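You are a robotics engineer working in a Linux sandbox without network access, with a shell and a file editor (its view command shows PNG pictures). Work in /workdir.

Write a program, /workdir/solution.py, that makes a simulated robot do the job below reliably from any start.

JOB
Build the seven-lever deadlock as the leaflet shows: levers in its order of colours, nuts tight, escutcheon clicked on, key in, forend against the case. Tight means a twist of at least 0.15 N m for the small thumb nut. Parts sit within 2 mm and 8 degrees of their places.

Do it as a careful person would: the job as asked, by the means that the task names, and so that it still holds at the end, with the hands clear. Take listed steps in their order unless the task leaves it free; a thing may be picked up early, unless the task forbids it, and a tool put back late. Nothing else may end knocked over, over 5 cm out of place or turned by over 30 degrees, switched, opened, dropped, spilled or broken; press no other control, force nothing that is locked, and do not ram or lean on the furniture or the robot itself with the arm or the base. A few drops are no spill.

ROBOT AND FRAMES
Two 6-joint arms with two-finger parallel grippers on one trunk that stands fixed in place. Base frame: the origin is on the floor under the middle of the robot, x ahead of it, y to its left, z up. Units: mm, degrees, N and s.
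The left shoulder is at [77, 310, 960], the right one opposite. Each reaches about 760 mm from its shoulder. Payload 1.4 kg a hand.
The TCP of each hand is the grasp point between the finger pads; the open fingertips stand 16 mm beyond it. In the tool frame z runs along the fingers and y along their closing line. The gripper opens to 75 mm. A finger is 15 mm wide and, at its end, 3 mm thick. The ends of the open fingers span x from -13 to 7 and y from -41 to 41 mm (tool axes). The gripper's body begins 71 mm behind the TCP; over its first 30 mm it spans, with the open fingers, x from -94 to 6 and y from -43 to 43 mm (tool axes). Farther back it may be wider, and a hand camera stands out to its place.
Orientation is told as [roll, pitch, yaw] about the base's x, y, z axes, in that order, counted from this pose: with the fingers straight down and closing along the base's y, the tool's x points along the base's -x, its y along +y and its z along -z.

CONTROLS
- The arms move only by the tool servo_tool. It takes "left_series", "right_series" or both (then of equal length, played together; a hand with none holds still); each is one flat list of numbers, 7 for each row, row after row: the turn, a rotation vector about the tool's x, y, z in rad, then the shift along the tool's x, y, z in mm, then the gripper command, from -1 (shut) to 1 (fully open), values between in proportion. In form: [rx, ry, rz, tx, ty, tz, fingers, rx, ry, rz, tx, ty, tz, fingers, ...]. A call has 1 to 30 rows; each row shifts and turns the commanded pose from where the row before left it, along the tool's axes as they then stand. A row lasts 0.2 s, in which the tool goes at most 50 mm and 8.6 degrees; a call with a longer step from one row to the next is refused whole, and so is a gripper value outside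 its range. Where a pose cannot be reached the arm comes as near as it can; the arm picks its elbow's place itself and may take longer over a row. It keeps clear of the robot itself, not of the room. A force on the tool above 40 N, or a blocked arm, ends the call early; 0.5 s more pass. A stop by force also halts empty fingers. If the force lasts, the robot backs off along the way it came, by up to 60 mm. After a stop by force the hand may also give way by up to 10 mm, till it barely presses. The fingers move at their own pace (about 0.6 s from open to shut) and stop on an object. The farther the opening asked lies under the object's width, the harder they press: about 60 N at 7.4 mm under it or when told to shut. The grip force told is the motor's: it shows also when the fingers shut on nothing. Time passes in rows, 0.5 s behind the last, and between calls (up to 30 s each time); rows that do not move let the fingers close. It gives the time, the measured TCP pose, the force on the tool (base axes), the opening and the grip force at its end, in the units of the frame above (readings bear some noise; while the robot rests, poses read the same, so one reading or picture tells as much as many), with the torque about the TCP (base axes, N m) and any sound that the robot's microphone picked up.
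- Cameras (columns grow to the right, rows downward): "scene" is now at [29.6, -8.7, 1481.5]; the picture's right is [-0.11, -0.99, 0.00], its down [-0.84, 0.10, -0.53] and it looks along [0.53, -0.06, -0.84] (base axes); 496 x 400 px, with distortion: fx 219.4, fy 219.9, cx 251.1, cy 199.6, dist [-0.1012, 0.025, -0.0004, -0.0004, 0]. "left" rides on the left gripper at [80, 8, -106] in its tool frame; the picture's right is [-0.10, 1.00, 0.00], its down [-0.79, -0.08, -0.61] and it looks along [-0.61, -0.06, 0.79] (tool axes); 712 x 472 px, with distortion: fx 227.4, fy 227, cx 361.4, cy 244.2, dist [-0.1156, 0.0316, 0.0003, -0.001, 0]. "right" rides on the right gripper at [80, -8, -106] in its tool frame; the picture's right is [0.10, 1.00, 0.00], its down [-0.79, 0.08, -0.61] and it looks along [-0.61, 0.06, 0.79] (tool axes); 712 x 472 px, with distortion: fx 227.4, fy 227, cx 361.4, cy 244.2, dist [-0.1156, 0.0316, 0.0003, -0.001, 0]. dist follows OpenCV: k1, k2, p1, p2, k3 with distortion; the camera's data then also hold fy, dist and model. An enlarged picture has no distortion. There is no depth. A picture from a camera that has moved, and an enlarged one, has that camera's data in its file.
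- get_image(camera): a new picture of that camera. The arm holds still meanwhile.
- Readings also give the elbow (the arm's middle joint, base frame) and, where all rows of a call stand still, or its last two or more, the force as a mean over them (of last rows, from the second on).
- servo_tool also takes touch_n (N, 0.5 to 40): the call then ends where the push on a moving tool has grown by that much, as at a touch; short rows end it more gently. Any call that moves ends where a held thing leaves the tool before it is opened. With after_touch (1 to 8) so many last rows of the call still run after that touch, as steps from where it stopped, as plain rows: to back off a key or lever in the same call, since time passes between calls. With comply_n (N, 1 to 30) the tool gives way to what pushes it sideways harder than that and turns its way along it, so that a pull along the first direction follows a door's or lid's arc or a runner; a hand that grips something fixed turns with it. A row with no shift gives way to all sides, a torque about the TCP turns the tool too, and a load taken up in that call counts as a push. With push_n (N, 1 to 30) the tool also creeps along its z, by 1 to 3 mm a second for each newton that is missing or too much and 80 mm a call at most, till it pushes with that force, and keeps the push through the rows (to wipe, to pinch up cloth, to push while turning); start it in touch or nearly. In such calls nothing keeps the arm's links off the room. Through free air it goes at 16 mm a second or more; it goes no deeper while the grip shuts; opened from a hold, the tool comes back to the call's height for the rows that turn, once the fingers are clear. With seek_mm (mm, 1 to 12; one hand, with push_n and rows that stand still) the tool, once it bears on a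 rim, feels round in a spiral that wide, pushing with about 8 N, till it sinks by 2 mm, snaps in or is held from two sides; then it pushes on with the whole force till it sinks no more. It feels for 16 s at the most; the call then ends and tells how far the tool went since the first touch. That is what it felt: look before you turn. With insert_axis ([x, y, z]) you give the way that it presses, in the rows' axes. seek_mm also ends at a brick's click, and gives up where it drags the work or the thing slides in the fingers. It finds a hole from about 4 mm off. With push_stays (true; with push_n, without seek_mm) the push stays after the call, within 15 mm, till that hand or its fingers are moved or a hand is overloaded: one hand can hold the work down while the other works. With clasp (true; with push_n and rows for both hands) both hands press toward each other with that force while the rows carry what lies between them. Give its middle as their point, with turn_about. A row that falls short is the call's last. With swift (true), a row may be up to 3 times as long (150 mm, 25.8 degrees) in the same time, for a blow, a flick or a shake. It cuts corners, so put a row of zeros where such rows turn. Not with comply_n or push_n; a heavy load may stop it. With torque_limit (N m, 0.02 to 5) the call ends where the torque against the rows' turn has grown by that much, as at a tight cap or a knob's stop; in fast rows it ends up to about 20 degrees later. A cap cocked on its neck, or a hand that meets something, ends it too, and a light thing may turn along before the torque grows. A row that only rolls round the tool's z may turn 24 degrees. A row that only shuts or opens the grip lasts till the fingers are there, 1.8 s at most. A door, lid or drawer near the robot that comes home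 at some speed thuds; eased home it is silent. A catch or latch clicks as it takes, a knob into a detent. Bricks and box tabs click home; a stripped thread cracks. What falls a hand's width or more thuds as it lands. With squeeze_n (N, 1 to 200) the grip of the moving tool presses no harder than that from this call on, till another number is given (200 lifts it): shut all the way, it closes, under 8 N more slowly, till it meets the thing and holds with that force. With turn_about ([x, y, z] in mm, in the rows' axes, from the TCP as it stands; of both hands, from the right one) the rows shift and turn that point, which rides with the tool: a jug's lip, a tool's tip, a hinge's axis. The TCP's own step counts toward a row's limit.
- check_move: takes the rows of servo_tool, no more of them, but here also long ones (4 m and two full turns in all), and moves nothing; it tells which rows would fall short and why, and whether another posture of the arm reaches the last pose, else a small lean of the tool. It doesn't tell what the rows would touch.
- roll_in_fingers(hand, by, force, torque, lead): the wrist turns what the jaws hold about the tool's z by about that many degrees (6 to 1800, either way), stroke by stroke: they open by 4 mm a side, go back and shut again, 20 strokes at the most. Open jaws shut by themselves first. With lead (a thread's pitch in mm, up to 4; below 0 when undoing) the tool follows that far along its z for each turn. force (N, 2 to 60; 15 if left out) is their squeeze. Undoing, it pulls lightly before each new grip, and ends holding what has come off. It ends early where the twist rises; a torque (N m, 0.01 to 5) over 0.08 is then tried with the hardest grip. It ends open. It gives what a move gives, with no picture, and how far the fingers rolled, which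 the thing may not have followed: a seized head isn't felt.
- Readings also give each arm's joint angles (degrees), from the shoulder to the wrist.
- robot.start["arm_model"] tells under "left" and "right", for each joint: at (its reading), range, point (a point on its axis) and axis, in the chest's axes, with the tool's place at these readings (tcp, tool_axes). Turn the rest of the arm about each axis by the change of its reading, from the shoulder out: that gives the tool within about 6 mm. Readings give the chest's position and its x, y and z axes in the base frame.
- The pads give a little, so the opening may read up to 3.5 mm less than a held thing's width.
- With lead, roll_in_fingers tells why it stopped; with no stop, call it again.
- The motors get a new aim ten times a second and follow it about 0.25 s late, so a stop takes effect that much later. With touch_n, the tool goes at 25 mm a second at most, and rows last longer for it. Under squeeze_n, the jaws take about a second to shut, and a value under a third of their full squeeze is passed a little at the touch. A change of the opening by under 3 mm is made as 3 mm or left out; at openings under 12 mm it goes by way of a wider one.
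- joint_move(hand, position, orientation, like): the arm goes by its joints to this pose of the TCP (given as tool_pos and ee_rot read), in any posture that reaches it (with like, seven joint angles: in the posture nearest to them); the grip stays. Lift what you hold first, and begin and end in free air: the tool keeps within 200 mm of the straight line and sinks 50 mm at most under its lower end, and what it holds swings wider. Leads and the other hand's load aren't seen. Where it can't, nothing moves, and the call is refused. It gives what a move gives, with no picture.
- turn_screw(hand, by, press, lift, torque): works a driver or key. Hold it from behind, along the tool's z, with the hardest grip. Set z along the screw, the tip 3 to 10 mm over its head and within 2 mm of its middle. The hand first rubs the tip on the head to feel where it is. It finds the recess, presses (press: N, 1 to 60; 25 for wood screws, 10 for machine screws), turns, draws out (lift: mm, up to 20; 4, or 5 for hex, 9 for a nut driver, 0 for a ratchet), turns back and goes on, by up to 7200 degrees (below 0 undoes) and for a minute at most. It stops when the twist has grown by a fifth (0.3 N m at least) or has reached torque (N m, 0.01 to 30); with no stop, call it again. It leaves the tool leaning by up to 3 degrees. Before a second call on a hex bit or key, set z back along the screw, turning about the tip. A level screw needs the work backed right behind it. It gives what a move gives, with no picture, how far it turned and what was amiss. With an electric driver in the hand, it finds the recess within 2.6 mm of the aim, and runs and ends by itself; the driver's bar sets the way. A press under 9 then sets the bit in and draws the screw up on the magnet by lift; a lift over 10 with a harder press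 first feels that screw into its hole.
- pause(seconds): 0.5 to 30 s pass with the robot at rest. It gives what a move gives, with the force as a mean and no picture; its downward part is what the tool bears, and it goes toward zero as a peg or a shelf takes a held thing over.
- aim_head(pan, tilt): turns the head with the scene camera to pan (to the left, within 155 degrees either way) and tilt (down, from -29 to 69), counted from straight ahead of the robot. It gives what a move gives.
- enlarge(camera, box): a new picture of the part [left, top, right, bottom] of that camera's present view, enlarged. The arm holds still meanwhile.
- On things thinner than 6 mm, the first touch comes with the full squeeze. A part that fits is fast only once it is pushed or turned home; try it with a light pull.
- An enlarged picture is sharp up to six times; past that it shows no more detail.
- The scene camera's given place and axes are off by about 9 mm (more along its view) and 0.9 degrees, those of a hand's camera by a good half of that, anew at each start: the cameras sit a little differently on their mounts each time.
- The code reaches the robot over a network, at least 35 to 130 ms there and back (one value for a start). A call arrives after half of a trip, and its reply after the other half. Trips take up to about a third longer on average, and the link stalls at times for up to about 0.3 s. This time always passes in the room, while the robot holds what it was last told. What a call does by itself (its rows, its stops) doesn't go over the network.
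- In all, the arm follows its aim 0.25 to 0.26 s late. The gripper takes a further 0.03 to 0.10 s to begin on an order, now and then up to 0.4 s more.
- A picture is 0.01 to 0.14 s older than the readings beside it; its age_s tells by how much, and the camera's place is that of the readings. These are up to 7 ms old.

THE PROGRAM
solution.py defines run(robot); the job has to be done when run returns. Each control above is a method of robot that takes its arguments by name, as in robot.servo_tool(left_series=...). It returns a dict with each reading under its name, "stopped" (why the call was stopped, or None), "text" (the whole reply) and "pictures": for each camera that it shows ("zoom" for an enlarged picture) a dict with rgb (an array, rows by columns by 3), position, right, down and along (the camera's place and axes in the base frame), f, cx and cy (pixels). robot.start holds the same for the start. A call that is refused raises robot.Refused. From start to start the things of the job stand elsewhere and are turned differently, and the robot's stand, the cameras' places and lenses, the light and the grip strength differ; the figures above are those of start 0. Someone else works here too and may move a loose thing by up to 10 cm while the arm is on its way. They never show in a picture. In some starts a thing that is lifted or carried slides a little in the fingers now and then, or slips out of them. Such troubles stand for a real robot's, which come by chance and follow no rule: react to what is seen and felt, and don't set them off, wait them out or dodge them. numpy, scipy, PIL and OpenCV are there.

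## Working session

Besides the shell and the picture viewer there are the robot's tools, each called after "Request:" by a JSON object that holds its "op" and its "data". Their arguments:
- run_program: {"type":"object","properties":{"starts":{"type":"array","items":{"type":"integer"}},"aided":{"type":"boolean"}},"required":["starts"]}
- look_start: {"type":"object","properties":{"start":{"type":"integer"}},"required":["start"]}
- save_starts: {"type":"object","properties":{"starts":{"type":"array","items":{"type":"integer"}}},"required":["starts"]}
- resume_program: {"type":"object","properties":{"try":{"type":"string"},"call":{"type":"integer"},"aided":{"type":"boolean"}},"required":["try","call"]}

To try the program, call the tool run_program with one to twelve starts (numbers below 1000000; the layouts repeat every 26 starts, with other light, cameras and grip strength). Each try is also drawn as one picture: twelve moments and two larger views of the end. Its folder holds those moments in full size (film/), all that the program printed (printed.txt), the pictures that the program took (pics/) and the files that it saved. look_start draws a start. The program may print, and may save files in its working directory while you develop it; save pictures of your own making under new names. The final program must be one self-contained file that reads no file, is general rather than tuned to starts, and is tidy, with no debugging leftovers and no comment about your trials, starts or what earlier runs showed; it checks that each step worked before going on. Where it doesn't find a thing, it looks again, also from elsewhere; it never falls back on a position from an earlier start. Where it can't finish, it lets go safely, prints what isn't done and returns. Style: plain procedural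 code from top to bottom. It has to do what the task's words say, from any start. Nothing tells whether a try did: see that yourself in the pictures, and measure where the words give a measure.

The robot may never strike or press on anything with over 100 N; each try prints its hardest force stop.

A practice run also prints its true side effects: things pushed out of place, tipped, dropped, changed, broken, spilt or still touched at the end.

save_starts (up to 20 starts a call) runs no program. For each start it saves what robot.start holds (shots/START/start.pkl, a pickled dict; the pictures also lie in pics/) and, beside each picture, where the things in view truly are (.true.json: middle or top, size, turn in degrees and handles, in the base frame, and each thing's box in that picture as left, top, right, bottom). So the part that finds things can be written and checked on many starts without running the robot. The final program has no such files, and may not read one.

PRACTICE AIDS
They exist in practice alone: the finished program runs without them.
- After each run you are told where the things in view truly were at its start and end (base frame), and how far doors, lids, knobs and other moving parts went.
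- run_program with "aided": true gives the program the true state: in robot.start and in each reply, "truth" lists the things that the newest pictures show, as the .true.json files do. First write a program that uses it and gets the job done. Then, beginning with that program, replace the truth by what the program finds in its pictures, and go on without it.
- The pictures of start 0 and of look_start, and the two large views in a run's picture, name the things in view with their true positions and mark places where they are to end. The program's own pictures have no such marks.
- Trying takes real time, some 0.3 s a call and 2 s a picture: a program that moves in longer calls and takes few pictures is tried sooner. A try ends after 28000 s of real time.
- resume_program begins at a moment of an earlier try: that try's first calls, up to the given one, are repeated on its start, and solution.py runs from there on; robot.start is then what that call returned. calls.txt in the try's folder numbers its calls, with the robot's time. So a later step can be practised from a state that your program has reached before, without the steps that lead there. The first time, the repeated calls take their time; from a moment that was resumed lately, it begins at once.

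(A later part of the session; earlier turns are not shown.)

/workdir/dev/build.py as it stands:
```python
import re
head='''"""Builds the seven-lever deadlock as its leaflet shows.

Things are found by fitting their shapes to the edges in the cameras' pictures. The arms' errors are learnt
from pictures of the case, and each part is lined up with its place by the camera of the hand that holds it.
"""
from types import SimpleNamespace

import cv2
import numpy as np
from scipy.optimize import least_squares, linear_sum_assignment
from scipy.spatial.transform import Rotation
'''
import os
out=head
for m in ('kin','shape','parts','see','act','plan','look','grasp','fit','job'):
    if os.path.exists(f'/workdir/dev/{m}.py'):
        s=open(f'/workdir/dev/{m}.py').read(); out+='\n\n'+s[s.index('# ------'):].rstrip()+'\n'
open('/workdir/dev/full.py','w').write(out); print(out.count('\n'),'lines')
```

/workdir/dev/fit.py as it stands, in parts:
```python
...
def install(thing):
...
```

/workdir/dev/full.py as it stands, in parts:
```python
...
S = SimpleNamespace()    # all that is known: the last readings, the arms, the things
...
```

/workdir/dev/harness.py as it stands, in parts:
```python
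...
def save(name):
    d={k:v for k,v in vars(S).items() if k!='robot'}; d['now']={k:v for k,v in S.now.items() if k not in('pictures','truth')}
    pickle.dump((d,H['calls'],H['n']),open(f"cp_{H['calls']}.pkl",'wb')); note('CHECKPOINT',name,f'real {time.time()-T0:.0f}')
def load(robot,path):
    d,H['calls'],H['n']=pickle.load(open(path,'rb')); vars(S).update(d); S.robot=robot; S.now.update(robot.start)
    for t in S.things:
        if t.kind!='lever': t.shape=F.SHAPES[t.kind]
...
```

```bash
cd /workdir/dev; cat look.py
```

```text
from scipy.optimize import least_squares, linear_sum_assignment
from plan import *

# ---------------------------------------------------------------- finding things
# A thing has a kind, a pose, a shape, and a stand (a shape in its frame) while it rests on one.
TOP = flat(500, -10, TABLE)
TOP_HALF = (330, 570)
KIT = {"case": 1, "key": 1, "forend": 1, "cover": 1, "slide": 1, "lever": 7, "guide": 1, "escutcheon": 1, "nut": 2}


def stitch(pics, f):
    """Joins enlarged pictures of one camera into one."""
    low = np.min([-np.array([p["cx"], p["cy"]]) / p["f"] for p in pics], 0) * f
    high = np.max([(np.array(p["rgb"].shape[1::-1]) - (p["cx"], p["cy"])) / p["f"] for p in pics], 0) * f
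    size = tuple(int(n) for n in high - low)
    total, weight = np.zeros((*size[::-1], 3), np.float32), np.zeros(size[::-1], np.float32)
    for p in pics:
        k = f / p["f"]
        M = np.array([[k, 0, -k * p["cx"] - low[0]], [0, k, -k * p["cy"] - low[1]]])
        fade = np.outer(*[np.minimum(np.arange(n), np.arange(n)[::-1]).clip(0, 20) for n in p["rgb"].shape[:2]])
        fade = cv2.warpAffine(fade.astype(np.float32), M, size) + 1e-4
        total += fade[..., None] * cv2.warpAffine(p["rgb"], M, size, flags=cv2.INTER_CUBIC, borderMode=cv2.BORDER_REPLICATE)
        weight += fade
    return {**pics[0], "rgb": (total / weight[..., None]).round().astype(np.uint8), "f": f, "cx": -low[0], "cy": -low[1]}


def top_view():
    """The whole work top in one sharp view from the scene camera."""
    lens = S.lenses["scene"]
    rim = apply(TOP, [(x * TOP_HALF[0], y * TOP_HALF[1], z) for x in (-1, 1) for y in (-1, 0, 1) for z in (0, 40)])
    uv = np.clip(lens_pixels("scene", apply(inv(S.head), rim)), 0, lens["size"])
    tile = lens["size"] * max(lens["f"] / 1250, 1 / 6)
    low, high = uv.min(0), uv.max(0) - tile
    xs, ys = (np.linspace(a, b, int(np.ceil((b - a) / t / 0.92)) + 1) for a, b, t in zip(low, high, tile))
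    pics = [enlarge("scene", np.array([x, y]), np.array([x, y]) + tile) for y in ys for x in xs]
    return {**make_view(stitch(pics, 1300.0)), "pose": S.head, "name": "scene"}


def lay_flat(C, thing, T, z):
    """The level pose at height z that shows to the camera at C as T (camera frame) does."""
    W = C @ T
    mid = corners(looks(thing), np.eye(4)).mean(0) * (thing.kind != "leaflet")
    origin, seen = C[:3, 3], apply(W, mid)
    level = pose(R=W[:3, :3]) if thing.kind == "leaflet" else flat(yaw=yaw_of(W))
    return shifted(level, origin + (seen - origin) * (z + mid[2] - origin[2]) / (seen[2] - origin[2]) - apply(level, mid))


def face_colour(view, T, spots):
    """The median log colour at spots of a face with pose T (camera frame)."""
    uv = np.clip(np.round(pixels(view, apply(T, spots))).astype(int), 0, view["size"] - 1)
    return np.log(np.median(view["rgb"][uv[:, 1], uv[:, 0]], 0) + 8.0)


def lever_colour(view, T):
    return face_colour(view, T, [(x, y, LEVER) for x in (-16, -12, -8, -4, 0, 24, 27) for y in (-5, -2, 2, 5)])


def colour_gaps(some, others):
    d = np.array(some)[:, None] - np.array(others)
    light = d.mean(2, keepdims=True)
    return ((d - light) ** 2).sum(2) + 0.2 * light[..., 0] ** 2


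def overlap(a, b):
    """Whether two things would take the same room on the top."""
    hulls = [cv2.convexHull(corners(t.shape, t.pose)[:, :2].astype(np.float32)) for t in (a, b)]
    return cv2.intersectConvexConvex(*hulls)[0] > 0.25 * min(cv2.contourArea(h) for h in hulls)


def sightings(view, kind, on_stand, centre, half, count):
    """Things of a kind that may be in the view, within half of centre, each with its score."""
    height, stand = STANDS[kind] if on_stand else (0.0, None)
    C = inv(view["pose"])
    yaw, turn = {"case": (-90, 30), "nut": (0, 0)}.get(kind, (0, 180))
    mark = placed(MARKS[kind], flat(yaw=yaw))
    found = []
    for guess in scan(view, mark, C @ flat(*centre[:2], TABLE + height), half, turn, count=count):
        thing = SimpleNamespace(kind=kind, shape=SHAPES[kind], stand=stand, built=kind == "case", sure=False)
        guess = guess @ flat(yaw=yaw)
        T, thing.score = search(view, looks(thing), guess, 4, 0, (0.7, 0.7, 3, 5, 5, 6), apply(C, ROBOT["quads"]), 1)
        thing.seen, thing.pose = T, lay_flat(view["pose"], thing, T, TABLE + height)
        found.append(thing)
    return found


def pick_out(view, found, count, known):
    """The best of the sightings that are neither hidden by known things nor in their place."""
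    chosen = []
    for thing in sorted(found, key=lambda t: -t.score):
        if len(chosen) == count or thing.score < 0.5:
            break
        middle = apply(thing.seen, corners(thing.shape, np.eye(4)).mean(0, keepdims=True))
        behind = thing.kind != "case" and hidden(middle, screens(view, known + chosen))[0]
        if not behind and not any(overlap(thing, other) for other in known + chosen if other.kind != "leaflet"):
            chosen.append(thing)
    return chosen


def screens(view, things, side=None):
    """The faces of the things, and of that hand's fingers, in the view's frame."""
    quads = [ROBOT["quads"]] + [apply(t.pose, looks(t)["quads"]) for t in things]
    if side:
        quads.append(apply(hand(side), fingers(S.now[side + "_opening"])["quads"]))
    return apply(inv(view["pose"]), np.concatenate(quads))


def survey():
    """Finds the leaflet, the case and all parts."""
    view = top_view()
    for kind, count in KIT.items():
        found = sightings(view, kind, kind in STANDS, TOP[:3, 3], TOP_HALF, 10 + 3 * count)
        S.things += pick_out(view, found, count, S.things)
    for lever in of_kind("lever"):
        lever.colour = lever_colour(view, lever.seen)
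    return view


def find_sheet(view):
    """The pose (camera frame) and score of the bright four-cornered sheet that has the leaflet's panels."""
    grey = cv2.GaussianBlur(view["rgb"].min(2), (0, 0), 0.7)
    K = np.array([[view["f"], 0, view["c"][0]], [0, view["f"], view["c"][1]], [0, 0, 1]])
    fits = [(np.eye(4), 0.0)]
    for level in range(60, 250, 8):
        for contour in cv2.findContours(np.uint8(grey > level), cv2.RETR_EXTERNAL, cv2.CHAIN_APPROX_SIMPLE)[0]:
            hull = cv2.convexHull(contour, clockwise=True)
            quad = cv2.approxPolyDP(hull, 0.02 * cv2.arcLength(hull, True), True)[:, 0].astype(float)
            if len(quad) == 4 and cv2.contourArea(hull) > 0.04 * view["f"] ** 2:
                quad = np.roll(quad, -np.argmax(quad[:, 1] - quad[:, 0]), 0)
                _, turn, shift = cv2.solvePnP(np.c_[SHEET, np.zeros(4)], quad, K, None, flags=cv2.SOLVEPNP_SQPNP)
                T = pose(shift.ravel(), rot(np.degrees(turn.ravel())))
                fits.append(refine(view, SHAPES["leaflet"], T, T, (5, 5, 5, 20, 20, 30), reaches=(3, 2, 1.5, 1)))
    return max(fits, key=lambda fit: fit[1])


def read_leaflet():
    """Finds the leaflet, and gives the colours that it shows for the seven levers, first to last."""
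    region = [(x, y, z) for x in (450, 1050) for y in (-480, 480) for z in (TABLE, TABLE + 320)]
    for least in (0.3, 0.5):
        view = look("scene", np.array(region))
        T, score = find_sheet(view)
        if score < least:
            return None
        region = corners(SHAPES["leaflet"], view["pose"] @ T, 25)
    leaflet = SimpleNamespace(kind="leaflet", shape=SHAPES["leaflet"], stand=None, built=False, seen=T)
    leaflet.pose = lay_flat(view["pose"], leaflet, T, TABLE)
    S.things.append(leaflet)
    lever = np.array([(32.5 + k, 51.5 - 0.33 * k + d, 0) for k in range(-4, 3) for d in (-1, 0, 1)])
    return [face_colour(view, T, lever + (PANEL_X + PANEL_W * (k % 6), PANEL_Y + PANEL_H * (2 - k // 6), 0)) for k in range(2, 9)]


def find_fingers(side):
    """Finds where the hand's camera sits, from its picture of the fingers."""
    arm = S.arms[side]
    poses = []
    for opening in (75, 45):
        shape = fingers(set_jaws(side, opening))
        view = look(side, apply(hand(side), [(x, y, z) for x in (-35, 15) for y in (-58, 58) for z in (-25, 25)]))
        fits = [search(view, shape, inv(arm.mount) @ flat(z=z), 9, 0, (0.4, 0.4, 0.4, 4, 4, 4)) for z in (-5, 0, 5)]
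        poses.append(max(fits, key=lambda fit: fit[1]))
    if min(score for _, score in poses) < 0.4:
        return False
    arm.mount = inv(blend(poses[0][0], poses[1][0], 0.5))
    return True


def viewpoints(side, point, maps, distance=100.0):
    """Joint angles at which the hand's camera has the point in view from well above."""
    found = []
    for yaw in range(-120, 121, 20):
        for lean in (0, -20, -40):
            T = tool_pose(point, yaw, lean) @ flat(-15 + 0.7 * lean, 0, -distance)
            q, room = inverse(side, T)
            if room > 8 and hand_room(maps, T, 75, "wide") > 35:
                found.append(q)
    return found


def adjust(sights, mounts, head):
    """Fits the joints' offsets, the cameras' poses and the landmarks' places to all sights of the landmarks."""
    marks = list({id(thing): thing for _, _, thing, _ in sights}.values())
    start = [t.pose for t in marks]

    def unpack(x):
        for k, (side, arm) in enumerate(S.arms.items()):
            arm.offset = arm.usual = x[9 * k:9 * k + 6]
            arm.mount = pose(R=rot(x[9 * k + 6:9 * k + 9])) @ mounts[side]
        S.head = head @ pose(x[21:24], rot(x[18:21]))
        for thing, T, (dx, dy, yaw) in zip(marks, start, x[24:].reshape(-1, 3)):
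            thing.pose = T @ flat(dx, dy, 0, yaw)

    def errors(x):
        unpack(x)
        out = [x[:24] / np.r_[np.tile([0.7] + [1.5] * 5 + [0.4] * 3, 2), [0.6] * 3, 5, 5, 9]]
        for name, q, thing, seen in sights:
            C = S.head if name == "scene" else forward(name, q + S.arms[name].offset) @ S.arms[name].mount
            a, b = (corners(looks(thing), T) for T in (seen, inv(C) @ thing.pose))
            miss = (a[:, :2] / a[:, 2:] - b[:, :2] / b[:, 2:]) * a[:, 2].mean() / 1.5
            out.append(miss.ravel() / (1 + (miss ** 2).mean() / 4) ** 0.25)
        return np.concatenate(out)

    fit = least_squares(errors, np.zeros(24 + 3 * len(marks)), method="lm")
    return errors(fit.x)


def calibrate(view):
    """Looks at the case and some parts with each hand, to learn where the hands and the scene camera truly are."""
    case = of_kind("case")[0]
    mounts, head = {side: arm.mount for side, arm in S.arms.items()}, S.head
    sights = [("scene", None, case, case.seen)]
    for side in S.arms:
        maps, visited, tour = height_maps(), [], []
        options = viewpoints(side, apply(case.pose, (0, 0, 40)), maps)
        for _ in range(min(3, len(options))):
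            spacing = [min([np.linalg.norm(q - v) for v in visited], default=-abs(q[5])) for q in options]
            visited.append(options[int(np.argmax(spacing))])
            tour.append((case, visited[-1]))
        parts = [(t, viewpoints(side, t.pose[:3, 3], maps)) for t in of_kind("lever", "key", "slide") if t.pose[1, 3] * SIGN[side] > -100]
        parts = [(t, min(options, key=lambda q: abs(q[5]))) for t, options in parts if options]
        for _ in range(min(2, len(parts))):
            tour.append(max(parts, key=lambda part: min([gap(part[0].pose, t.pose)[0] for t, _ in tour], default=0)))
        for thing, q in tour:
            travel(side, forward(side, q), 30)
            known = sum(name == side for name, *_ in sights)
            radius = (45, 25, 20, 20, 20)[known]
            view = look(side, corners(looks(thing), thing.pose, (radius, radius, 0)))
            hide = screens(view, [], side)
            tilts = [(0, 0, 0)] + [(a, b, 0) for a in (-3, 3) for b in (-3, 3)] * (known == 0)
            fits = [search(view, looks(thing), inv(view["pose"]) @ thing.pose @ pose(R=rot(tilt)), radius, 7, (2, 2, 3, 8, 8, 8), hide) for tilt in tilts]
            seen, score = max(fits, key=lambda fit: fit[1])
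            if score > 0.5:
                if thing is not case:
                    sights.append(("scene", None, thing, thing.seen))
                sights.append((side, read_joints(side), thing, seen))
                adjust(sights, mounts, head)
        if sum(name == side for name, *_ in sights) < 2:
            raise Stuck(f"the {side} hand's camera does not find the case")
    for thing in S.things:
        if thing is not case:
            thing.pose = lay_flat(S.head, thing, thing.seen, thing.pose[2, 3])
    return sights


def near(point, without=None):
    return [t for t in S.things if t is not without and t is not S.held and np.linalg.norm(t.pose[:2, 3] - point[:2]) < 170]


def place_hand(side, T):
    """Takes it that the hand truly is at T."""
    S.arms[side].offset = inverse(side, T)[0] - read_joints(side)


def locate(side, thing, radius=9.0, turn=10.0):
    """Measures a loose thing's pose with a hand's camera; False where it is not there."""
    view = look(side, corners(looks(thing), thing.pose, (radius + 3, radius + 3, 0)))
    C, hide, spread = inv(view["pose"]), screens(view, near(thing.pose[:3, 3], thing), side), (0.5, 0.5, 4, 6, 6, 1.5)
    halves = (0, 180) if not thing.sure and thing.kind in ("guide", "escutcheon", "forend", "cover") else (0,)
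    fits = [search(view, looks(thing), C @ thing.pose @ flat(yaw=yaw), radius, turn * (thing.kind != "nut"), spread, hide) for yaw in halves]
    T, score = max(fits, key=lambda fit: fit[1])
    note("locate", thing, [f[1] for f in fits], inv(thing.pose) @ view["pose"] @ T)
    if score < 0.45:
        return False
    if thing.kind == "lever" and not thing.sure:
        shapes = [lever_shape(cut) for cut in range(len(BELLIES))]
        (T, _), thing.shape = max(((refine(view, s, T, T, spread, hide, (2.5, 1.5, 1)), s) for s in shapes), key=lambda fit: fit[0][1])
    W, z = view["pose"] @ T, thing.pose[2, 3]
    place_hand(side, shifted(hand(side), (0, 0, z - W[2, 3])))
    thing.pose, thing.sure = flat(W[0, 3], W[1, 3], z, yaw_of(W)), True
    return True


def lock_shape(without=None):
    """The case with all that is built into it, in the case's frame."""
    frame = inv(of_kind("case")[0].pose)
    return join(*[placed(looks(t), frame @ t.pose) for t in S.things if t.built and t is not without])


def look_at_lock(side):
    """Finds where the hand truly is from a picture of the lock; gives the view, or None where the lock does not show."""
    case = of_kind("case")[0]
    points = corners(SHAPES["case"], case.pose, (4, -8, 0))
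    if S.held:
        points = np.vstack([points, corners(S.held.shape, hand(side) @ S.in_hand, 6)])
    view = look(side, points)
    hide = screens(view, [t for t in near(case.pose[:3, 3]) if not t.built], side)
    if S.held:
        hide = np.concatenate([hide, apply(inv(S.arms[side].mount) @ S.in_hand, looks(S.held)["quads"])])
    guess, shape, spread = inv(view["pose"]) @ case.pose, lock_shape(), (0.3, 0.3, 0.6, 4, 4, 3)
    T, score = max(refine(view, shape, guess, guess, spread, hide), search(view, shape, guess, 6, 0, spread, hide, 1), key=lambda fit: fit[1])
    note("lock", score, inv(guess) @ T)
    if score < 0.4:
        return None
    view["pose"] = case.pose @ inv(T)
    place_hand(side, view["pose"] @ inv(S.arms[side].mount))
    return view


def find_in_hand(side, view):
    """Measures how the held thing sits in the fingers; False where it does not show there."""
    mount, thing = S.arms[side].mount, S.held
    hide, guess = screens(view, near(hand(side)[:3, 3]), side), inv(mount) @ S.in_hand
    spread = (1.5, 1.5, 1.5 if thing.kind != "nut" else 0.01, 2, 2, 2)
    T, score = refine(view, looks(thing), guess, guess, spread, hide)
    other, better = search(view, looks(thing), guess, 4, 4 * (thing.kind != "nut"), spread, hide, 2)
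    if better > score + 0.03:
        T, score = other, better
    note("in hand", thing, score, inv(guess) @ T)
    if score < 0.35:
        return False
    S.in_hand = mount @ T
    return True
```

```bash
cd /workdir/dev; cat grasp.py fit.py job.py harness.py v.py
```

```text
from look import *

# ---------------------------------------------------------------- choosing a grip and picking up
# For each kind: where the fingers go (x, y, height of their tips), the axis that they close along, the width there, and a cost.
GRIPS = {
    "guide": [(0, 0, 12, "x", 16, 0), (0, 0, 12, "y", 18, 0)],
    "slide": [(-5.6, 0, 11, "x", 4.9, 0), (-5.6, 0, 11, "y", 4.9, 2), (47, 0, 3, "y", 25.6, 1)],
    "lever": [(0, -0.5, -2, "x", 62, 0), (-8, 0, -2, "y", 24, 2), (23, 0, -2, "y", 24, 4)],
    "cover": [(0, 0, -1.5, "y", 58, 0), (-15, 0, -1.5, "y", 58, 1), (15, 0, -1.5, "y", 58, 1)],
    "nut": [(0, 0, 3, "round", 20.5, 0)],
    "escutcheon": [(0, 0, 5, "x", 21.6, 0), (0, 0, 5, "y", 26.6, 1)],
    "key": [(0, 0, 52, "x", 3.7, 0)],
    "forend": [(0, -38, 20, "x", 4, 0), (0, 38, 20, "x", 4, 2)],
}
CLOSING = {"x": (90, -90), "y": (0, 180), "round": range(0, 360, 30)}
TIP_CORNERS = np.array([(-12.9, 0, 7), (-5.6, 0, 15.2), (-3, 0, 16), (5, 0, 16), (6.2, 0, 15.2)])
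SQUEEZE = 40.0
HOVER = 35.0


def grips_of(thing, tilts):
    """The ways to hold a thing: the tool's pose in its frame, the width and a cost."""
    grips = []
    for x, y, tip, axis, width, cost in GRIPS[thing.kind]:
        for yaw in CLOSING[axis]:
            for lean in (0, -10, -20, -30, -38, -45, 12, 25, 40):
                for tilt in tilts:
                    G = pose(R=rot((0, 0, yaw)) @ FINGERS_DOWN @ rot((tilt, 0, 0)) @ rot((0, lean, 0))) @ flat(-0.4, 0, -10)
                    low = tip - apply(G, TIP_CORNERS)[:, 2].min() - width / 2 * abs(np.tan(np.radians(tilt)))
                    awkward = 0.04 * abs(lean) + 0.01 * max(abs(lean) - 20, 0) ** 2 + 0.8 * abs(tilt)
                    grips.append(SimpleNamespace(pose=shifted(G, (x, y, low)), width=width / np.cos(np.radians(tilt)), cost=cost + awkward))
    return grips


def reach_cost(side, poses):
    room = min(inverse(side, T)[1] for T in poses)
    return np.inf if room < 5 else 0.4 * max(14 - room, 0)


def pick_cost(side, grip, P, maps):
    """What speaks against taking a thing at P with that grip, and the opening for it."""
    T = P @ grip.pose
    cost = reach_cost(side, (T, shifted(T, (0, 0, HOVER))))
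    if cost < np.inf:
        for spare, more in ((18, 0), (12, 1), (9, 3)):
            opening = min(grip.width + spare, 75)
            if min(hand_room(maps[0], T, opening, "near"), hand_room(maps[1], T, grip.width, "tight")) > 0.3:
                return cost + more, opening
    return np.inf, 0


def way_in(thing):
    """The direction from a part's seat to where it comes free."""
    return thing.seat[:3, 0 if thing.kind == "forend" else 2]


def release_height(maps, T, width):
    """How far above its seat a part has to be let go for the fingers to have room."""
    return max(-min(hand_room(maps, T, width + spare, "tight") for spare in (0, 3)), 0)


def seat_cost(side, grip, thing, maps):
    """What speaks against seating a thing with that grip, and the seat, turned as is best where it is round."""
    best = (np.inf, thing.seat)
    for yaw in CLOSING["round"] if thing.kind == "nut" else (0,):
        seat = thing.seat @ flat(yaw=yaw)
        T = seat @ grip.pose
        entry = shifted(T, way_in(thing) * (thing.clear + 4))
        cost = reach_cost(side, (T, entry, shifted(entry, (0, 0, 15))))
        if cost < best[0]:
            drop = release_height(maps, T, grip.width)
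            tight = max(-hand_room(maps, T, grip.width + 3, "near") - drop, 0)
            if drop < {"lever": 9, "cover": 4, "slide": 3, "nut": 8}.get(thing.kind, 0.5):
                best = min(best, (cost + 0.8 * drop + 0.1 * min(tight, 20), seat), key=lambda option: option[0])
    return best


def free_spots(thing, top):
    """Places on the bare top where the thing and a hand would have room, those near the lock first."""
    size = np.linalg.norm(corners(thing.shape, np.eye(4))[:, :2], axis=1).max()
    room = cv2.distanceTransform(np.uint8(top[::4, ::4] == 0), cv2.DIST_L2, 3) * 4 * CELL
    spots = [np.array([x, y]) for x in range(260, 600, 25) for y in range(-300, 301, 25)]
    spots = [p for p in spots if room[tuple(((p - MAP_LOW) / CELL / 4).astype(int)[::-1])] > size + 20]
    return sorted(spots, key=lambda p: np.linalg.norm(p - (370, thing.seat[1, 3])))[:40]


def plan_for(thing):
    """The best grip that takes the thing to its seat, or else to a spot from which another grip does."""
    maps = (height_maps(), height_maps(thing))
    for tilts in ((0,), (0, -8, 8, -16, 16)):
        picks, seats = [], []
        for side in SIGN:
            for grip in grips_of(thing, tilts):
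                (here, opening), (there, seat) = pick_cost(side, grip, thing.pose, maps), seat_cost(side, grip, thing, maps[1])
                plan = SimpleNamespace(side=side, grip=grip, opening=opening, seat=seat, spot=None, here=here + grip.cost, there=there)
                picks += [plan] * bool(here < np.inf)
                seats += [plan] * bool(there < np.inf)
        direct = [plan for plan in picks if plan.there < np.inf]
        if direct:
            return min(direct, key=lambda plan: plan.here + plan.there + (plan.side != S.working))
    if thing.kind in ("key", "forend"):
        return None
    picks, seats = sorted(picks, key=lambda plan: plan.here)[:40], sorted(seats, key=lambda plan: plan.there + plan.grip.cost)[:12]
    options = []
    for spot in free_spots(thing, maps[1]["tight"]):
        for yaw in range(0, 360, 15):
            P = flat(*spot, TABLE, yaw)
            onward = min((plan.there + plan.grip.cost + reach_cost(plan.side, [P @ plan.grip.pose]) for plan in seats), default=np.inf)
            for plan in picks if onward < np.inf else ():
                T = P @ plan.grip.pose
                cost = onward + plan.here + reach_cost(plan.side, (T, shifted(T, (0, 0, HOVER))))
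                if cost < np.inf and hand_room(maps[1], shifted(T, (0, 0, 12)), plan.opening, "wide") > 0:
                    options.append((cost, P, plan))
                    break
    if not options:
        return None
    _, spot, plan = min(options, key=lambda option: option[0])
    plan.spot = spot
    return plan


def holds(side, width):
    return width - 4.5 < S.now[side + "_opening"] < width + 3 and S.now[side + "_opening"] > 0.8


def pick(thing, plan):
    """Takes the thing as planned; False where it is not where the plan has it, or was not caught."""
    side, expected = plan.side, thing.pose
    S.arms[side].opening = plan.opening
    travel(side, shifted(thing.pose @ plan.grip.pose, (0, 0, HOVER)))
    if not locate(side, thing):
        raise Stuck("not found")
    mm, degrees = gap(expected, thing.pose)
    if mm > 6 or degrees > 8:
        return False
    T = thing.pose @ plan.grip.pose
    move(side, shifted(T, (0, 0, 14)), within=1.5)
    move(side, T, 3, within=1.0)
    note("at grip", inv(T) @ hand(side))
    S.in_hand = inv(hand(side)) @ thing.pose
    set_jaws(side, 0, SQUEEZE)
    note("gripped", S.now[side + "_opening"], plan.grip.width)
    if not holds(side, plan.grip.width):
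        set_jaws(side, plan.opening)
        move(side, shifted(T, (0, 0, HOVER)))
        return False
    S.in_hand = shifted(S.in_hand, (0, (inv(plan.grip.pose) - S.in_hand)[1, 3], 0))
    rise = 30 if thing.kind == "key" else 16
    if thing.stand is not None:
        S.stands.append(placed(thing.stand, thing.pose))
    S.held, thing.stand = thing, None
    move(side, shifted(hand(side), (0, 0, rise)), 4)
    return find_in_hand(side, look(side, corners(thing.shape, hand(side) @ S.in_hand, 10)))
from grasp import *

# ---------------------------------------------------------------- putting parts in


def off_seat(side, thing):
    """How far the held part is from its seat along the way in, and its greatest miss across that way."""
    own = corners(thing.shape, np.eye(4))[:4] * (0.7, 0.7, 1) if thing.kind != "nut" else np.zeros((1, 3))
    miss = apply(hand(side) @ S.in_hand, own) - apply(thing.seat, own)
    along = miss @ way_in(thing)
    return along.mean(), np.linalg.norm(miss - np.outer(along, way_in(thing)), axis=1).max()


def hand_for(thing, distance):
    """The hand's pose that has the held part so far from its seat."""
    return shifted(thing.seat, way_in(thing) * distance) @ inv(S.in_hand)


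def sight_held(side):
    view = look_at_lock(side)
    return view is not None and find_in_hand(side, view)


def line_up(side, thing):
    """Brings the held part to just before its way in."""
    for k in range(5):
        if not sight_held(side):
            return False
        distance, miss = off_seat(side, thing)
        note("line up", distance - thing.clear, miss)
        if miss < 0.5 + 0.15 * k and distance < thing.clear + 4.5:
            break
        move(side, hand_for(thing, thing.clear + 2.5), 3, within=0.6)
    return True


def wiggle(side, thing, start, end, radius):
    """Takes the held part from start to end along its way in, circling and twisting a little so that it finds its fit."""
    rows = 28 if radius else 6
    across = np.delete(thing.seat[:3, :3], 0 if thing.kind == "forend" else 2, 1)
    goals = []
    for k in range(1, rows + 1):
        size = radius * min(k / (rows - 6), (rows - k) / 3, 1)
        centre = thing.seat[:3, 3] + way_in(thing) * (start + (end - start) * min(k / 5, 1))
        P = pose(centre + size * across @ (np.cos(k * 0.9), np.sin(k * 0.9)), rot(way_in(thing) * 0.6 * size * np.sin(k * 0.55)) @ thing.seat[:3, :3])
        goals.append(inverse(side, P @ inv(S.in_hand))[0])
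    return glide(side, goals, free=False)


def sink(side, thing, goal):
    """Lowers the held part under a light push till it is no farther than goal from its seat; False where it sticks."""
    stalls = 0
    while stalls < 4:
        before, _ = off_seat(side, thing)
        wiggle(side, thing, before, max(before - (6 if stalls else 8), goal - 4), (0, 2, 3.5, 5.5)[stalls])
        after, miss = off_seat(side, thing)
        note("sink", stalls, before, after, miss)
        if after < goal + 0.7:
            return True
        stalls = 0 if after < before - 4 else stalls + 1
    return False


def let_go(side, width, maps):
    """Takes the load off, opens as far as there is room, and lifts the hand clear."""
    T = hand(side)
    glide(side, [joints(side)] * 2, free=False)
    room = hand_room(maps, T, width + 3, "tight")
    spare = max(s for s in (3, 5, 8, 12) if hand_room(maps, T, width + s + 1.5 * (s > 3), "tight") >= min(room, 0) or s == 3)
    set_jaws(side, width + spare)
    S.held = None
    move(side, shifted(T, (0, 0, 30)), 4)


def check_seated(side, thing):
    """Looks whether the part lies in its seat, and notes its pose."""
    set_jaws(side, 75)
    thing.pose = thing.seat
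    view = look_at_lock(side)
    guess = inv(view["pose"]) @ thing.seat
    T, score = refine(view, looks(thing), guess, guess, (2, 2, 2, 1.5, 1.5, 1.5), screens(view, near(thing.seat[:3, 3], thing), side))
    note("seated", thing, score, inv(guess) @ T)
    thing.built = True


def put_in(side, thing, width):
    maps = height_maps()
    travel(side, shifted(hand_for(thing, thing.clear + 4), (0, 0, 6)))
    for _ in range(4):
        if not line_up(side, thing):
            raise Stuck("lost it")
        goal = release_height(maps, hand_for(thing, 0), width)
        if sink(side, thing, goal):
            break
        move(side, shifted(hand(side), way_in(thing) * (thing.clear + 3 - off_seat(side, thing)[0])), 3)
    else:
        raise Stuck("does not go in")
    sight_held(side)
    note("before release", goal, off_seat(side, thing))
    let_go(side, width, maps)
    check_seated(side, thing)


def install(thing):
    for _ in range(5):
        plan = plan_for(thing)
        if plan is None:
            raise Stuck("no grip")
        note("plan", thing, plan.side, plan.grip.pose, tilt_of(plan.grip.pose @ pose(R=FINGERS_DOWN)), plan.here, plan.there, plan.opening, plan.spot)
        if pick(thing, plan):
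            thing.seat = plan.seat
            return put_in(plan.side, thing, plan.grip.width)
from fit import *

# ---------------------------------------------------------------- the job


def begin(robot):
    S.robot, S.now = robot, dict(robot.start)
    S.things, S.stands, S.held, S.in_hand, S.working = [], [], None, None, None
    pictures = robot.start["pictures"]
    S.lenses = {name: {"f": p["f"], "cx": p["cx"], "cy": p["cy"], "dist": p["dist"], "size": np.array(p["rgb"].shape[1::-1], float)}
                for name, p in pictures.items()}
    S.arms = {side: SimpleNamespace(offset=np.zeros(6), usual=np.zeros(6), bias=np.zeros(6), way=np.zeros(6), opening=75.0, lost=False,
                                    mount=inv(read_pose(S.now, side)) @ camera_pose(pictures[side])) for side in SIGN}
    for side in SIGN:
        anchor(side)
    for side in sorted(SIGN, key=lambda side: -S.now[side + "_tool_pos"][1] * SIGN[side]):
        S.working = side
        park()
    command("aim_head", pan=0, tilt=56)
    S.head = camera_pose(command("get_image", camera="scene")["pictures"]["scene"])


def prepare():
    S.colours = read_leaflet()
    view = survey()
    for side in SIGN:
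        find_fingers(side)
    calibrate(view)


def build_order():
    """The parts in the leaflet's order, each with its seat in the lock's frame and how far from the seat it comes free."""
    levers = of_kind("lever")
    order = linear_sum_assignment(colour_gaps(S.colours, [lever.colour for lever in levers]))[1]
    steps = [(of_kind("guide")[0], flat(*POCKET, FLOOR), 2.4), (of_kind("slide")[0], flat(13.5, PIVOT[1], FLOOR), PIVOT_TOP - FLOOR)]
    for k, i in enumerate(order):
        z = FLOOR + TAIL + k * LEVER
        steps.append((levers[i], flat(PIVOT[0] + 23, PIVOT[1], z), PIVOT_TOP - z))
    steps.append((of_kind("cover")[0], flat(z=RIM), STUD_TOP - RIM))
    steps += [(nut, flat(*stud, RIM + COVER), STUD_TOP - RIM - COVER) for nut, stud in zip(of_kind("nut"), STUDS)]
    steps.append((of_kind("escutcheon")[0], flat(*POCKET, RIM + COVER - 4), 4.0))
    steps.append((of_kind("key")[0], flat(POCKET[0], POCKET[1] + 3.45, FLOOR), RIM + COVER + 8 - FLOOR))
    steps.append((of_kind("forend")[0], flat(52, 0, 19.4), 17.0))
    for thing, seat, clear in steps:
        thing.seat, thing.clear = of_kind("case")[0].pose @ seat, clear
    return [thing for thing, _, _ in steps]
import sys,pickle,time,traceback,os,json; sys.path.insert(0,'/workdir/dev')
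import numpy as np, cv2
import full as F
from full import S
np.set_printoptions(precision=1,suppress=True,linewidth=200)
H=dict(calls=0,n=0,view=None,depth=0); LOG=open('log.txt','w'); os.makedirs('v',exist_ok=True); T0=time.time()
def fmt(x):
    if isinstance(x,np.ndarray) and x.shape==(4,4): return f"[{x[0,3]:.1f} {x[1,3]:.1f} {x[2,3]:.1f}|{' '.join(f'{a:.1f}' for a in F.rotvec(x[:3,:3]))}]"
    if isinstance(x,(float,np.floating)): return f'{x:.2f}'
    if hasattr(x,'kind'): return x.kind
    if isinstance(x,(tuple,list)): return '('+' '.join(fmt(a) for a in x[:8])+')'
    if isinstance(x,dict): return '{}'
    return str(x)
def note(*a): print(f"{H['calls']} {S.now['time_s']:.0f}s v{H['n']}",*[fmt(x) for x in a],file=LOG,flush=True)
F.note=note
def overlay(view,shape,T,screens,im,col):
    X,al=F.edge_points(shape,*F.outline(view,shape,T,screens,step=4))
    if not len(X): return
    P,uv,n=F.project_edges(view,T,X,al); off,w=F.nearest_edges(view,uv,n,1.0)
    for p,ww in zip(uv,w): cv2.circle(im,(int(p[0]*16),int(p[1]*16)),12,col if ww>0.3 else (255,0,0),-1,cv2.LINE_AA,4)
def flush():
    v=H['view']; H['view']=None
    if v is None: return
    im=(255*(v['rgb']/255.)**.7).astype(np.uint8)
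    fits=v.get('fits',{})
    if v['name']=='scene' and v['size'][0]>1000:
        for t in S.things: overlay(v,t.shape,F.inv(v['pose'])@t.pose if t.kind!='leaflet' else t.seen,None,im,(0,255,255))
    else:
        for k,(sh,T,scr,s) in enumerate(fits.values()):
            overlay(v,sh,T,scr,im,[(0,255,255),(255,255,0),(255,0,255)][k%3]); cv2.putText(im,f'{s:.2f}',(80+50*k,14),0,.5,(255,255,0),1)
    cv2.imwrite(f"v/{v['n']}.jpg",im[...,::-1])
    pickle.dump({**{k:v[k] for k in('f','c','pose','name','hand','opening')},'png':cv2.imencode('.jpg',v['rgb'],[1,97])[1],'fits':[(len(sh['ends']),T,s) for sh,T,scr,s in fits.values()],'held':v['held']},open(f"v/{v['n']}.pkl",'wb'))
def viewer(f):
    def g(*a,**k):
        flush(); v=f(*a,**k); H['n']+=1; v['n']=H['n']; H['view']=v; s=v['name']
        v['hand']=F.hand(s) if s!='scene' else None; v['opening']=S.now.get(s+'_opening'); v['held']=S.held and S.held.kind; return v
    return g
F.look=viewer(F.look); F.top_view=viewer(F.top_view)
_refine=F.refine
def refine(view,shape,T,prior,spread,screens=None,**k):
    T,s=_refine(view,shape,T,prior,spread,screens,**k); d=view.setdefault('fits',{}); key=len(shape['ends'])
    if key not in d or s>d[key][3]: d[key]=(shape,T,screens,s)
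    return T,s
F.refine=refine
_command=F.command
def command(control,**a):
    H['calls']+=1; r=_command(control,**a)
    ex=[l for l in r['text'].split('\n') if not l.startswith(('left_','right_','chest','head','time')) and 'allow a turn' not in l and l.strip()]
    if r.get('stopped') or (ex and control not in('enlarge','get_image')): note('!',control,r.get('stopped'),' / '.join(ex)[:300])
    return r
F.command=command
def save(name):
    d={k:v for k,v in vars(S).items() if k!='robot'}; d['now']={k:v for k,v in S.now.items() if k not in('pictures','truth')}
    pickle.dump((d,H['calls'],H['n']),open(f"cp_{H['calls']}.pkl",'wb')); note('CHECKPOINT',name,f'real {time.time()-T0:.0f}')
def load(robot,path):
    d,H['calls'],H['n']=pickle.load(open(path,'rb')); vars(S).update(d); S.robot=robot; S.now.update(robot.start)
    for t in S.things:
        if t.kind!='lever': t.shape=F.SHAPES[t.kind]
def guard(f):
    def run(robot):
        try: f(robot)
        except Exception: print(traceback.format_exc()[-900:]); LOG.write(traceback.format_exc())
        flush(); LOG.flush()
    return run
import sys,cv2,glob; sys.path.insert(0,'/workdir/dev')
from vw import sheet
# v.py RUN_START cols scale ids...
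r=glob.glob(f"/workdir/runs/*{sys.argv[1].replace('_','_start')}")[0]; ids=[]
for a in sys.argv[4:]: ids+=list(range(int(a.split('-')[0]),int(a.split('-')[-1])+1))
sheet([cv2.imread(f'{r}/v/{i}.jpg')[...,::-1] for i in ids],int(sys.argv[2]),sc=float(sys.argv[3]),labels=ids)
```

```bash
cd /workdir; cat runs/011_start4/log.txt | tail -30; ls start0/pics; cat dev/p1.py; cat dev/s3.py
```

```text
63 109s v18 gripped 15.30 16.00
65 111s v19 in hand guide 0.84 [0.0 -1.0 0.4|-0.2 -0.3 0.1]
68 119s v20 lock 0.71 [-1.5 -1.8 -0.0|-0.5 0.2 0.4]
68 119s v20 in hand guide 0.82 [0.0 -0.2 0.1|-0.1 0.1 -0.1]
68 119s v20 line up 10.37 1.12
74 125s v21 lock 0.73 [-0.3 0.2 0.2|-0.1 0.0 0.1]
74 125s v21 in hand guide 0.80 [0.0 0.1 -0.1|-0.1 0.0 -0.0]
74 125s v21 line up -0.07 1.09
79 129s v22 lock 0.72 [0.1 -0.4 -0.2|-0.1 0.0 -0.1]
79 129s v22 in hand guide 0.80 [-0.0 -0.1 0.1|-0.0 0.0 -0.1]
79 129s v22 line up 2.50 0.20
Traceback (most recent call last):
  File "/workdir/dev/harness.py", line 61, in run
    try: f(robot)
         ~^^^^^^^
  File "solution.py", line 9, in run
    F.install(t); save(t.kind)
    ~~~~~~~~~^^^
  File "/workdir/dev/full.py", line 1354, in install
    return put_in(plan.side, thing, plan.grip.width)
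  File "/workdir/dev/full.py", line 1335, in put_in
    if sink(side, thing, goal):
       ~~~~^^^^^^^^^^^^^^^^^^^
  File "/workdir/dev/full.py", line 1297, in sink
    wiggle(side, thing, before, max(before - (6 if stalls else 8), goal - 4), (0, 2, 3.5, 5.5)[stalls])
    ~~~~~~^^^^^^^^^^^^^^^^^^^^^^^^^^^^^^^^^^^^^^^^^^^^^^^^^^^^^^^^^^^^^^^^^^^^^^^^^^^^^^^^^^^^^^^^^^^^^
  File "/workdir/dev/full.py", line 1285, in wiggle
    size = radius * min(k / (rows - 6), (rows - k) / 3, 1)
                        ~~^~~~~~~~~~~~
ZeroDivisionError: division by zero
000_left.json
000_left.png
000_right.json
000_right.png
000_scene.json
000_scene.png
import pickle,sys,time,numpy as np,full as F
from full import S,SimpleNamespace as NS
np.set_printoptions(precision=1,suppress=True,linewidth=200)
L=pickle.load(open('layouts.pkl','rb'))
NM={'deadlock slide':'slide','key guide':'guide','keyhole escutcheon':'escutcheon','deadlock lever':'lever','small thumb nut':'nut','deadlock cover':'cover','deadlock key':'key','deadlock forend':'forend'}
for n in map(int,sys.argv[1:]):
    cx,cy=L[n]['case'] if n!=18 else (541,-100)
    S.things=[NS(kind='case',shape=F.SHAPES['case'],stand=None,built=True,pose=F.flat(cx,cy,740,-90))]; S.stands=[]; S.held=None; S.working=None
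    for t in L[n]['things']:
        k=NM.get(t['name'])
        if k: S.things.append(NS(kind=k,shape=F.SHAPES[k],stand=F.STANDS[k][1] if k in F.STANDS else None,built=False,pose=F.flat(*t['centre'][:2],t['foot_top_z'][0],t['yaw']),colour=np.zeros(3)))
    S.colours=np.zeros((7,3)); o=[]; t0=time.time()
    for t in F.build_order():
        p=F.plan_for(t)
        if p is None: o.append(t.kind[:3]+':NONE')
        else:
            z=p.grip.pose[:3,:3]; o.append(f"{t.kind[:3]}:{p.side[0]}{np.degrees(np.arctan2(-z[0,1],z[1,1])):.0f}/{np.degrees(np.arcsin(z[2,0]))*1:.0f}/{p.here+(p.there if p.spot is None else 0):.0f}"+('S' if p.spot is not None else '')); S.working=p.side
        if t.stand is not None: S.stands.append(F.placed(t.stand,t.pose))
        t.pose=t.seat; t.stand=None; t.built=True
    print(n,*o,f'{time.time()-t0:.0f}s')
from look import *
from dbg import *
import pickle,time,sys
import look as LK
ims=[]
for n in map(int,sys.argv[1:]):
    E=pics(f'005_start{n}'); v=make_view(stitch([e['pic'] for e in E[1:] if e['tag'] in('tile',)],1300.)); S.things=[]
    LK.top_view=lambda:v
    survey(); print(n,[(t.kind[:3],round(float(t.score),2)) for t in S.things])
    if not of_kind('leaflet'): continue
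    lv=make_view([e for e in E[1:] if e['tag']=='leaflet'][0]['pic']); LK.look=lambda *a:lv
    c,_,T,s=read_leaflet(); G=colour_gaps(c,[t.colour for t in of_kind('lever')]); i,j=linear_sum_assignment(G); print('   ',round(s,2),G[i,j],of_kind('leaflet')[0].pose[:3,3])
    im=rectify(lv,T@SHEET,(-210,210,150,275),3,grid=0,g=1)
    for k in range(2,9):
        for x,y in [(55.0 + 0.9 * a, 77.6 - 0.42 * a) for a in (-3,3)]:
            x+=PANEL_X+PANEL_W*(k%6); y+=PANEL_Y+PANEL_H*(2-k//6); im[int((275-y)*3),int((x+210)*3)]=(0,255,0)
    ims.append(im)
sheet(ims[:3],1)
```

View /workdir/start0/pics/000_scene.png

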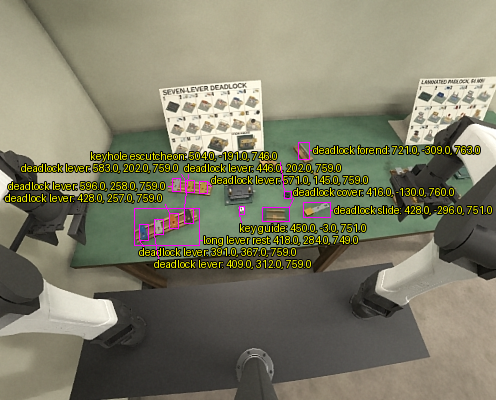

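```bash
cd /workdir/dev; python3 - <<'E'
s=open('fit.py').read()
s=s.replace("size = radius * min(k / (rows - 6), (rows - k) / 3, 1)","size = radius * min(k / 22, (rows - k) / 3, 1)")
open('fit.py','w').write(s)
E
python3 build.py; cat > ../solution.py <<'E'
import sys; sys.path.insert(0,'/workdir/dev')
from harness import *
@guard
def run(robot):
    load(robot,'/workdir/runs/011_start4/cp_54.pkl')
    for t in S.order[:5]:
        F.install(t); save(t.kind)
E
```

```text
1400 lines
```

Request:
{"op": "resume_program", "data": {"try": "011_start4", "call": 54}}

```text
start 4: the program ran to its end; ended at 236 s after 73 calls; force stops 0; side effects: lev ward is still touched; picture: runs/012_start4/film.png
truly, at the start (base frame, mm): deadlock slide middle [294.0, 26.0, 751.0], turned 102.0 degrees; key guide middle [452.0, -313.0, 751.0], turned 174.0 degrees; deadlock lever middle [365.0, 241.0, 759.0], turned 179.0 degrees; deadlock lever middle [513.0, 305.0, 759.0], turned -177.0 degrees; deadlock lever middle [371.0, 357.0, 759.0], turned 178.0 degrees; deadlock lever middle [526.0, 190.0, 759.0], turned -172.0 degrees; deadlock lever middle [362.0, 183.0, 759.0], turned 174.0 degrees; deadlock lever middle [368.0, 299.0, 759.0], turned 178.0 degrees; deadlock lever middle [520.0, 247.0, 759.0], turned -172.0 degrees; deadlock cover middle [344.0, -174.0, 760.0], turned -121.0 degrees; deadlock key middle [538.0, -81.0, 781.0], turned -104.0 degrees; deadlock forend middle [547.0, -292.0, 763.0], turned -98.0 degrees; small thumb nut middle [262.0, -148.0, 745.0], turned -124.0 degrees; small thumb nut middle [476.0, -383.0, 745.0], turned -64.0 degrees; keyhole escutcheon middle [373.0, -308.0, 746.0], turned -67.0 degrees; cover rest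 middle [344.0, -174.0, 749.0], turned -121.0 degrees
truly, at the end (base frame, mm): deadlock slide middle [294.0, 26.0, 751.0], turned 102.0 degrees; key guide middle [420.0, -1.0, 778.0], turned -90.0 degrees; deadlock lever middle [365.0, 241.0, 759.0], turned 179.0 degrees; deadlock lever middle [513.0, 305.0, 759.0], turned -177.0 degrees; deadlock lever middle [371.0, 357.0, 759.0], turned 178.0 degrees; deadlock lever middle [526.0, 190.0, 759.0], turned -172.0 degrees; deadlock lever middle [362.0, 183.0, 759.0], turned 174.0 degrees; deadlock lever middle [368.0, 299.0, 759.0], turned 178.0 degrees; deadlock lever middle [520.0, 247.0, 759.0], turned -172.0 degrees; deadlock cover middle [344.0, -174.0, 760.0], turned -121.0 degrees; deadlock key middle [538.0, -81.0, 781.0], turned -104.0 degrees; deadlock forend middle [547.0, -292.0, 763.0], turned -98.0 degrees; small thumb nut middle [262.0, -148.0, 745.0], turned -124.0 degrees; small thumb nut middle [476.0, -383.0, 745.0], turned -64.0 degrees; keyhole escutcheon middle [373.0, -308.0, 746.0], turned -67.0 degrees; key stand middle [535.0, -80.0, 754.0], turned -104.0 degrees
Traceback (most recent call last):
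  File "/workdir/dev/harness.py", line 61, in run
    try: f(robot)
         ~^^^^^^^
  File "solution.py", line 7, in run
    F.install(t); save(t.kind)
    ~~~~~~~~~^^^
  File "/workdir/dev/full.py", line 1354, in install
    return put_in(plan.side, thing, plan.grip.width)
  File "/workdir/dev/full.py", line 1339, in put_in
    raise Stuck("does not go in")
full.Stuck: does not go in
```

```bash
cd /workdir; cat runs/012_start4/log.txt | head -70; python3 dev/v.py 12_4 3 0.6 19-24
```

```text
54 92s v17 plan guide right [0.0 0.4 28.0|127.3 -127.3 -0.0] 0.00 0.00 0.00 34.00 None
56 98s v18 locate guide (0.93 0.66) [2.5 0.0 -1.5|-0.1 -0.1 4.8]
66 110s v18 at grip [1.9 -3.0 1.0|0.1 0.1 -0.3]
67 111s v18 gripped 15.30 16.00
69 113s v19 in hand guide 0.86 [-0.1 -2.2 -0.0|-0.1 -0.1 -0.2]
72 122s v20 lock 0.70 [-1.2 -1.3 -0.1|-0.6 0.2 0.3]
72 122s v20 in hand guide 0.81 [0.0 -0.1 0.1|-0.0 0.1 -0.1]
72 122s v20 line up 8.31 3.44
78 127s v21 lock 0.72 [1.1 0.6 0.1|-0.1 0.1 -0.2]
78 127s v21 in hand guide 0.80 [0.0 -0.8 0.6|-0.7 0.1 0.0]
78 127s v21 line up 3.13 0.60
79 129s v21 sink 0 5.53 4.97 1.89
80 136s v21 sink 1 4.97 4.80 0.86
81 142s v21 sink 2 4.80 4.90 1.14
82 148s v21 sink 3 4.90 5.54 2.58
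84 149s v22 lock 0.72 [0.1 0.3 -0.0|0.0 -0.1 -0.1]
84 149s v22 in hand guide 0.83 [-0.0 0.6 -0.3|0.8 -0.1 0.1]
84 149s v22 line up 2.96 2.54
87 151s v23 lock 0.72 [-0.1 -0.4 -0.1|-0.1 -0.0 0.0]
87 151s v23 in hand guide 0.82 [0.0 0.2 -0.2|0.2 -0.1 -0.0]
87 151s v23 line up 2.64 0.79
93 156s v24 lock 0.72 [0.1 0.4 -0.1|0.1 -0.0 0.1]
93 156s v24 in hand guide 0.80 [-0.0 -0.0 -0.1|-0.2 0.0 -0.0]
93 156s v24 line up 0.92 0.56
94 158s v24 sink 0 3.32 1.18 1.38
95 165s v24 sink 1 1.18 1.16 0.19
96 171s v24 sink 2 1.16 1.61 0.17
97 177s v24 sink 3 1.61 1.19 0.40
99 178s v25 lock 0.71 [0.3 0.2 0.2|-0.0 -0.0 -0.1]
99 178s v25 in hand guide 0.84 [0.1 -0.0 0.1|0.0 -0.0 -0.1]
99 178s v25 line up 6.58 1.82
102 181s v26 lock 0.72 [-0.6 -0.8 -0.4|-0.1 0.1 0.0]
102 181s v26 in hand guide 0.82 [-0.0 0.2 -0.0|0.3 -0.0 -0.0]
102 181s v26 line up 2.50 1.14
104 182s v27 lock 0.71 [-0.1 0.2 0.3|-0.0 0.0 0.1]
104 182s v27 in hand guide 0.80 [0.0 -0.2 0.0|-0.3 -0.1 0.1]
104 182s v27 line up 2.28 0.12
105 184s v27 sink 0 4.68 0.75 1.76
106 190s v27 sink 1 0.75 0.89 0.91
107 196s v27 sink 2 0.89 1.48 0.56
108 203s v27 sink 3 1.48 1.07 0.58
110 204s v28 lock 0.73 [0.7 0.3 0.3|0.0 0.0 -0.1]
110 204s v28 in hand guide 0.82 [-0.0 0.0 0.1|0.1 0.1 -0.1]
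110 204s v28 line up 2.28 0.82
116 209s v29 lock 0.72 [-1.7 -1.4 -0.3|0.0 -0.1 0.4]
116 209s v29 in hand guide 0.82 [0.0 0.2 -0.1|0.2 -0.1 0.0]
116 209s v29 line up 2.83 1.72
122 214s v30 lock 0.72 [-0.1 -0.7 -0.6|-0.0 -0.0 0.0]
122 214s v30 in hand guide 0.79 [0.0 -0.2 0.1|-0.2 -0.0 0.1]
122 214s v30 line up 2.84 0.61
123 216s v30 sink 0 5.24 1.82 0.15
124 222s v30 sink 1 1.82 2.06 1.79
125 229s v30 sink 2 2.06 1.73 1.80
126 235s v30 sink 3 1.73 1.76 1.66
Traceback (most recent call last):
  File "/workdir/dev/harness.py", line 61, in run
    try: f(robot)
         ~^^^^^^^
  File "solution.py", line 7, in run
    F.install(t); save(t.kind)
    ~~~~~~~~~^^^
  File "/workdir/dev/full.py", line 1354, in install
    return put_in(plan.side, thing, plan.grip.width)
  File "/workdir/dev/full.py", line 1339, in put_in
    raise Stuck("does not go in")
full.Stuck: does not go in
```

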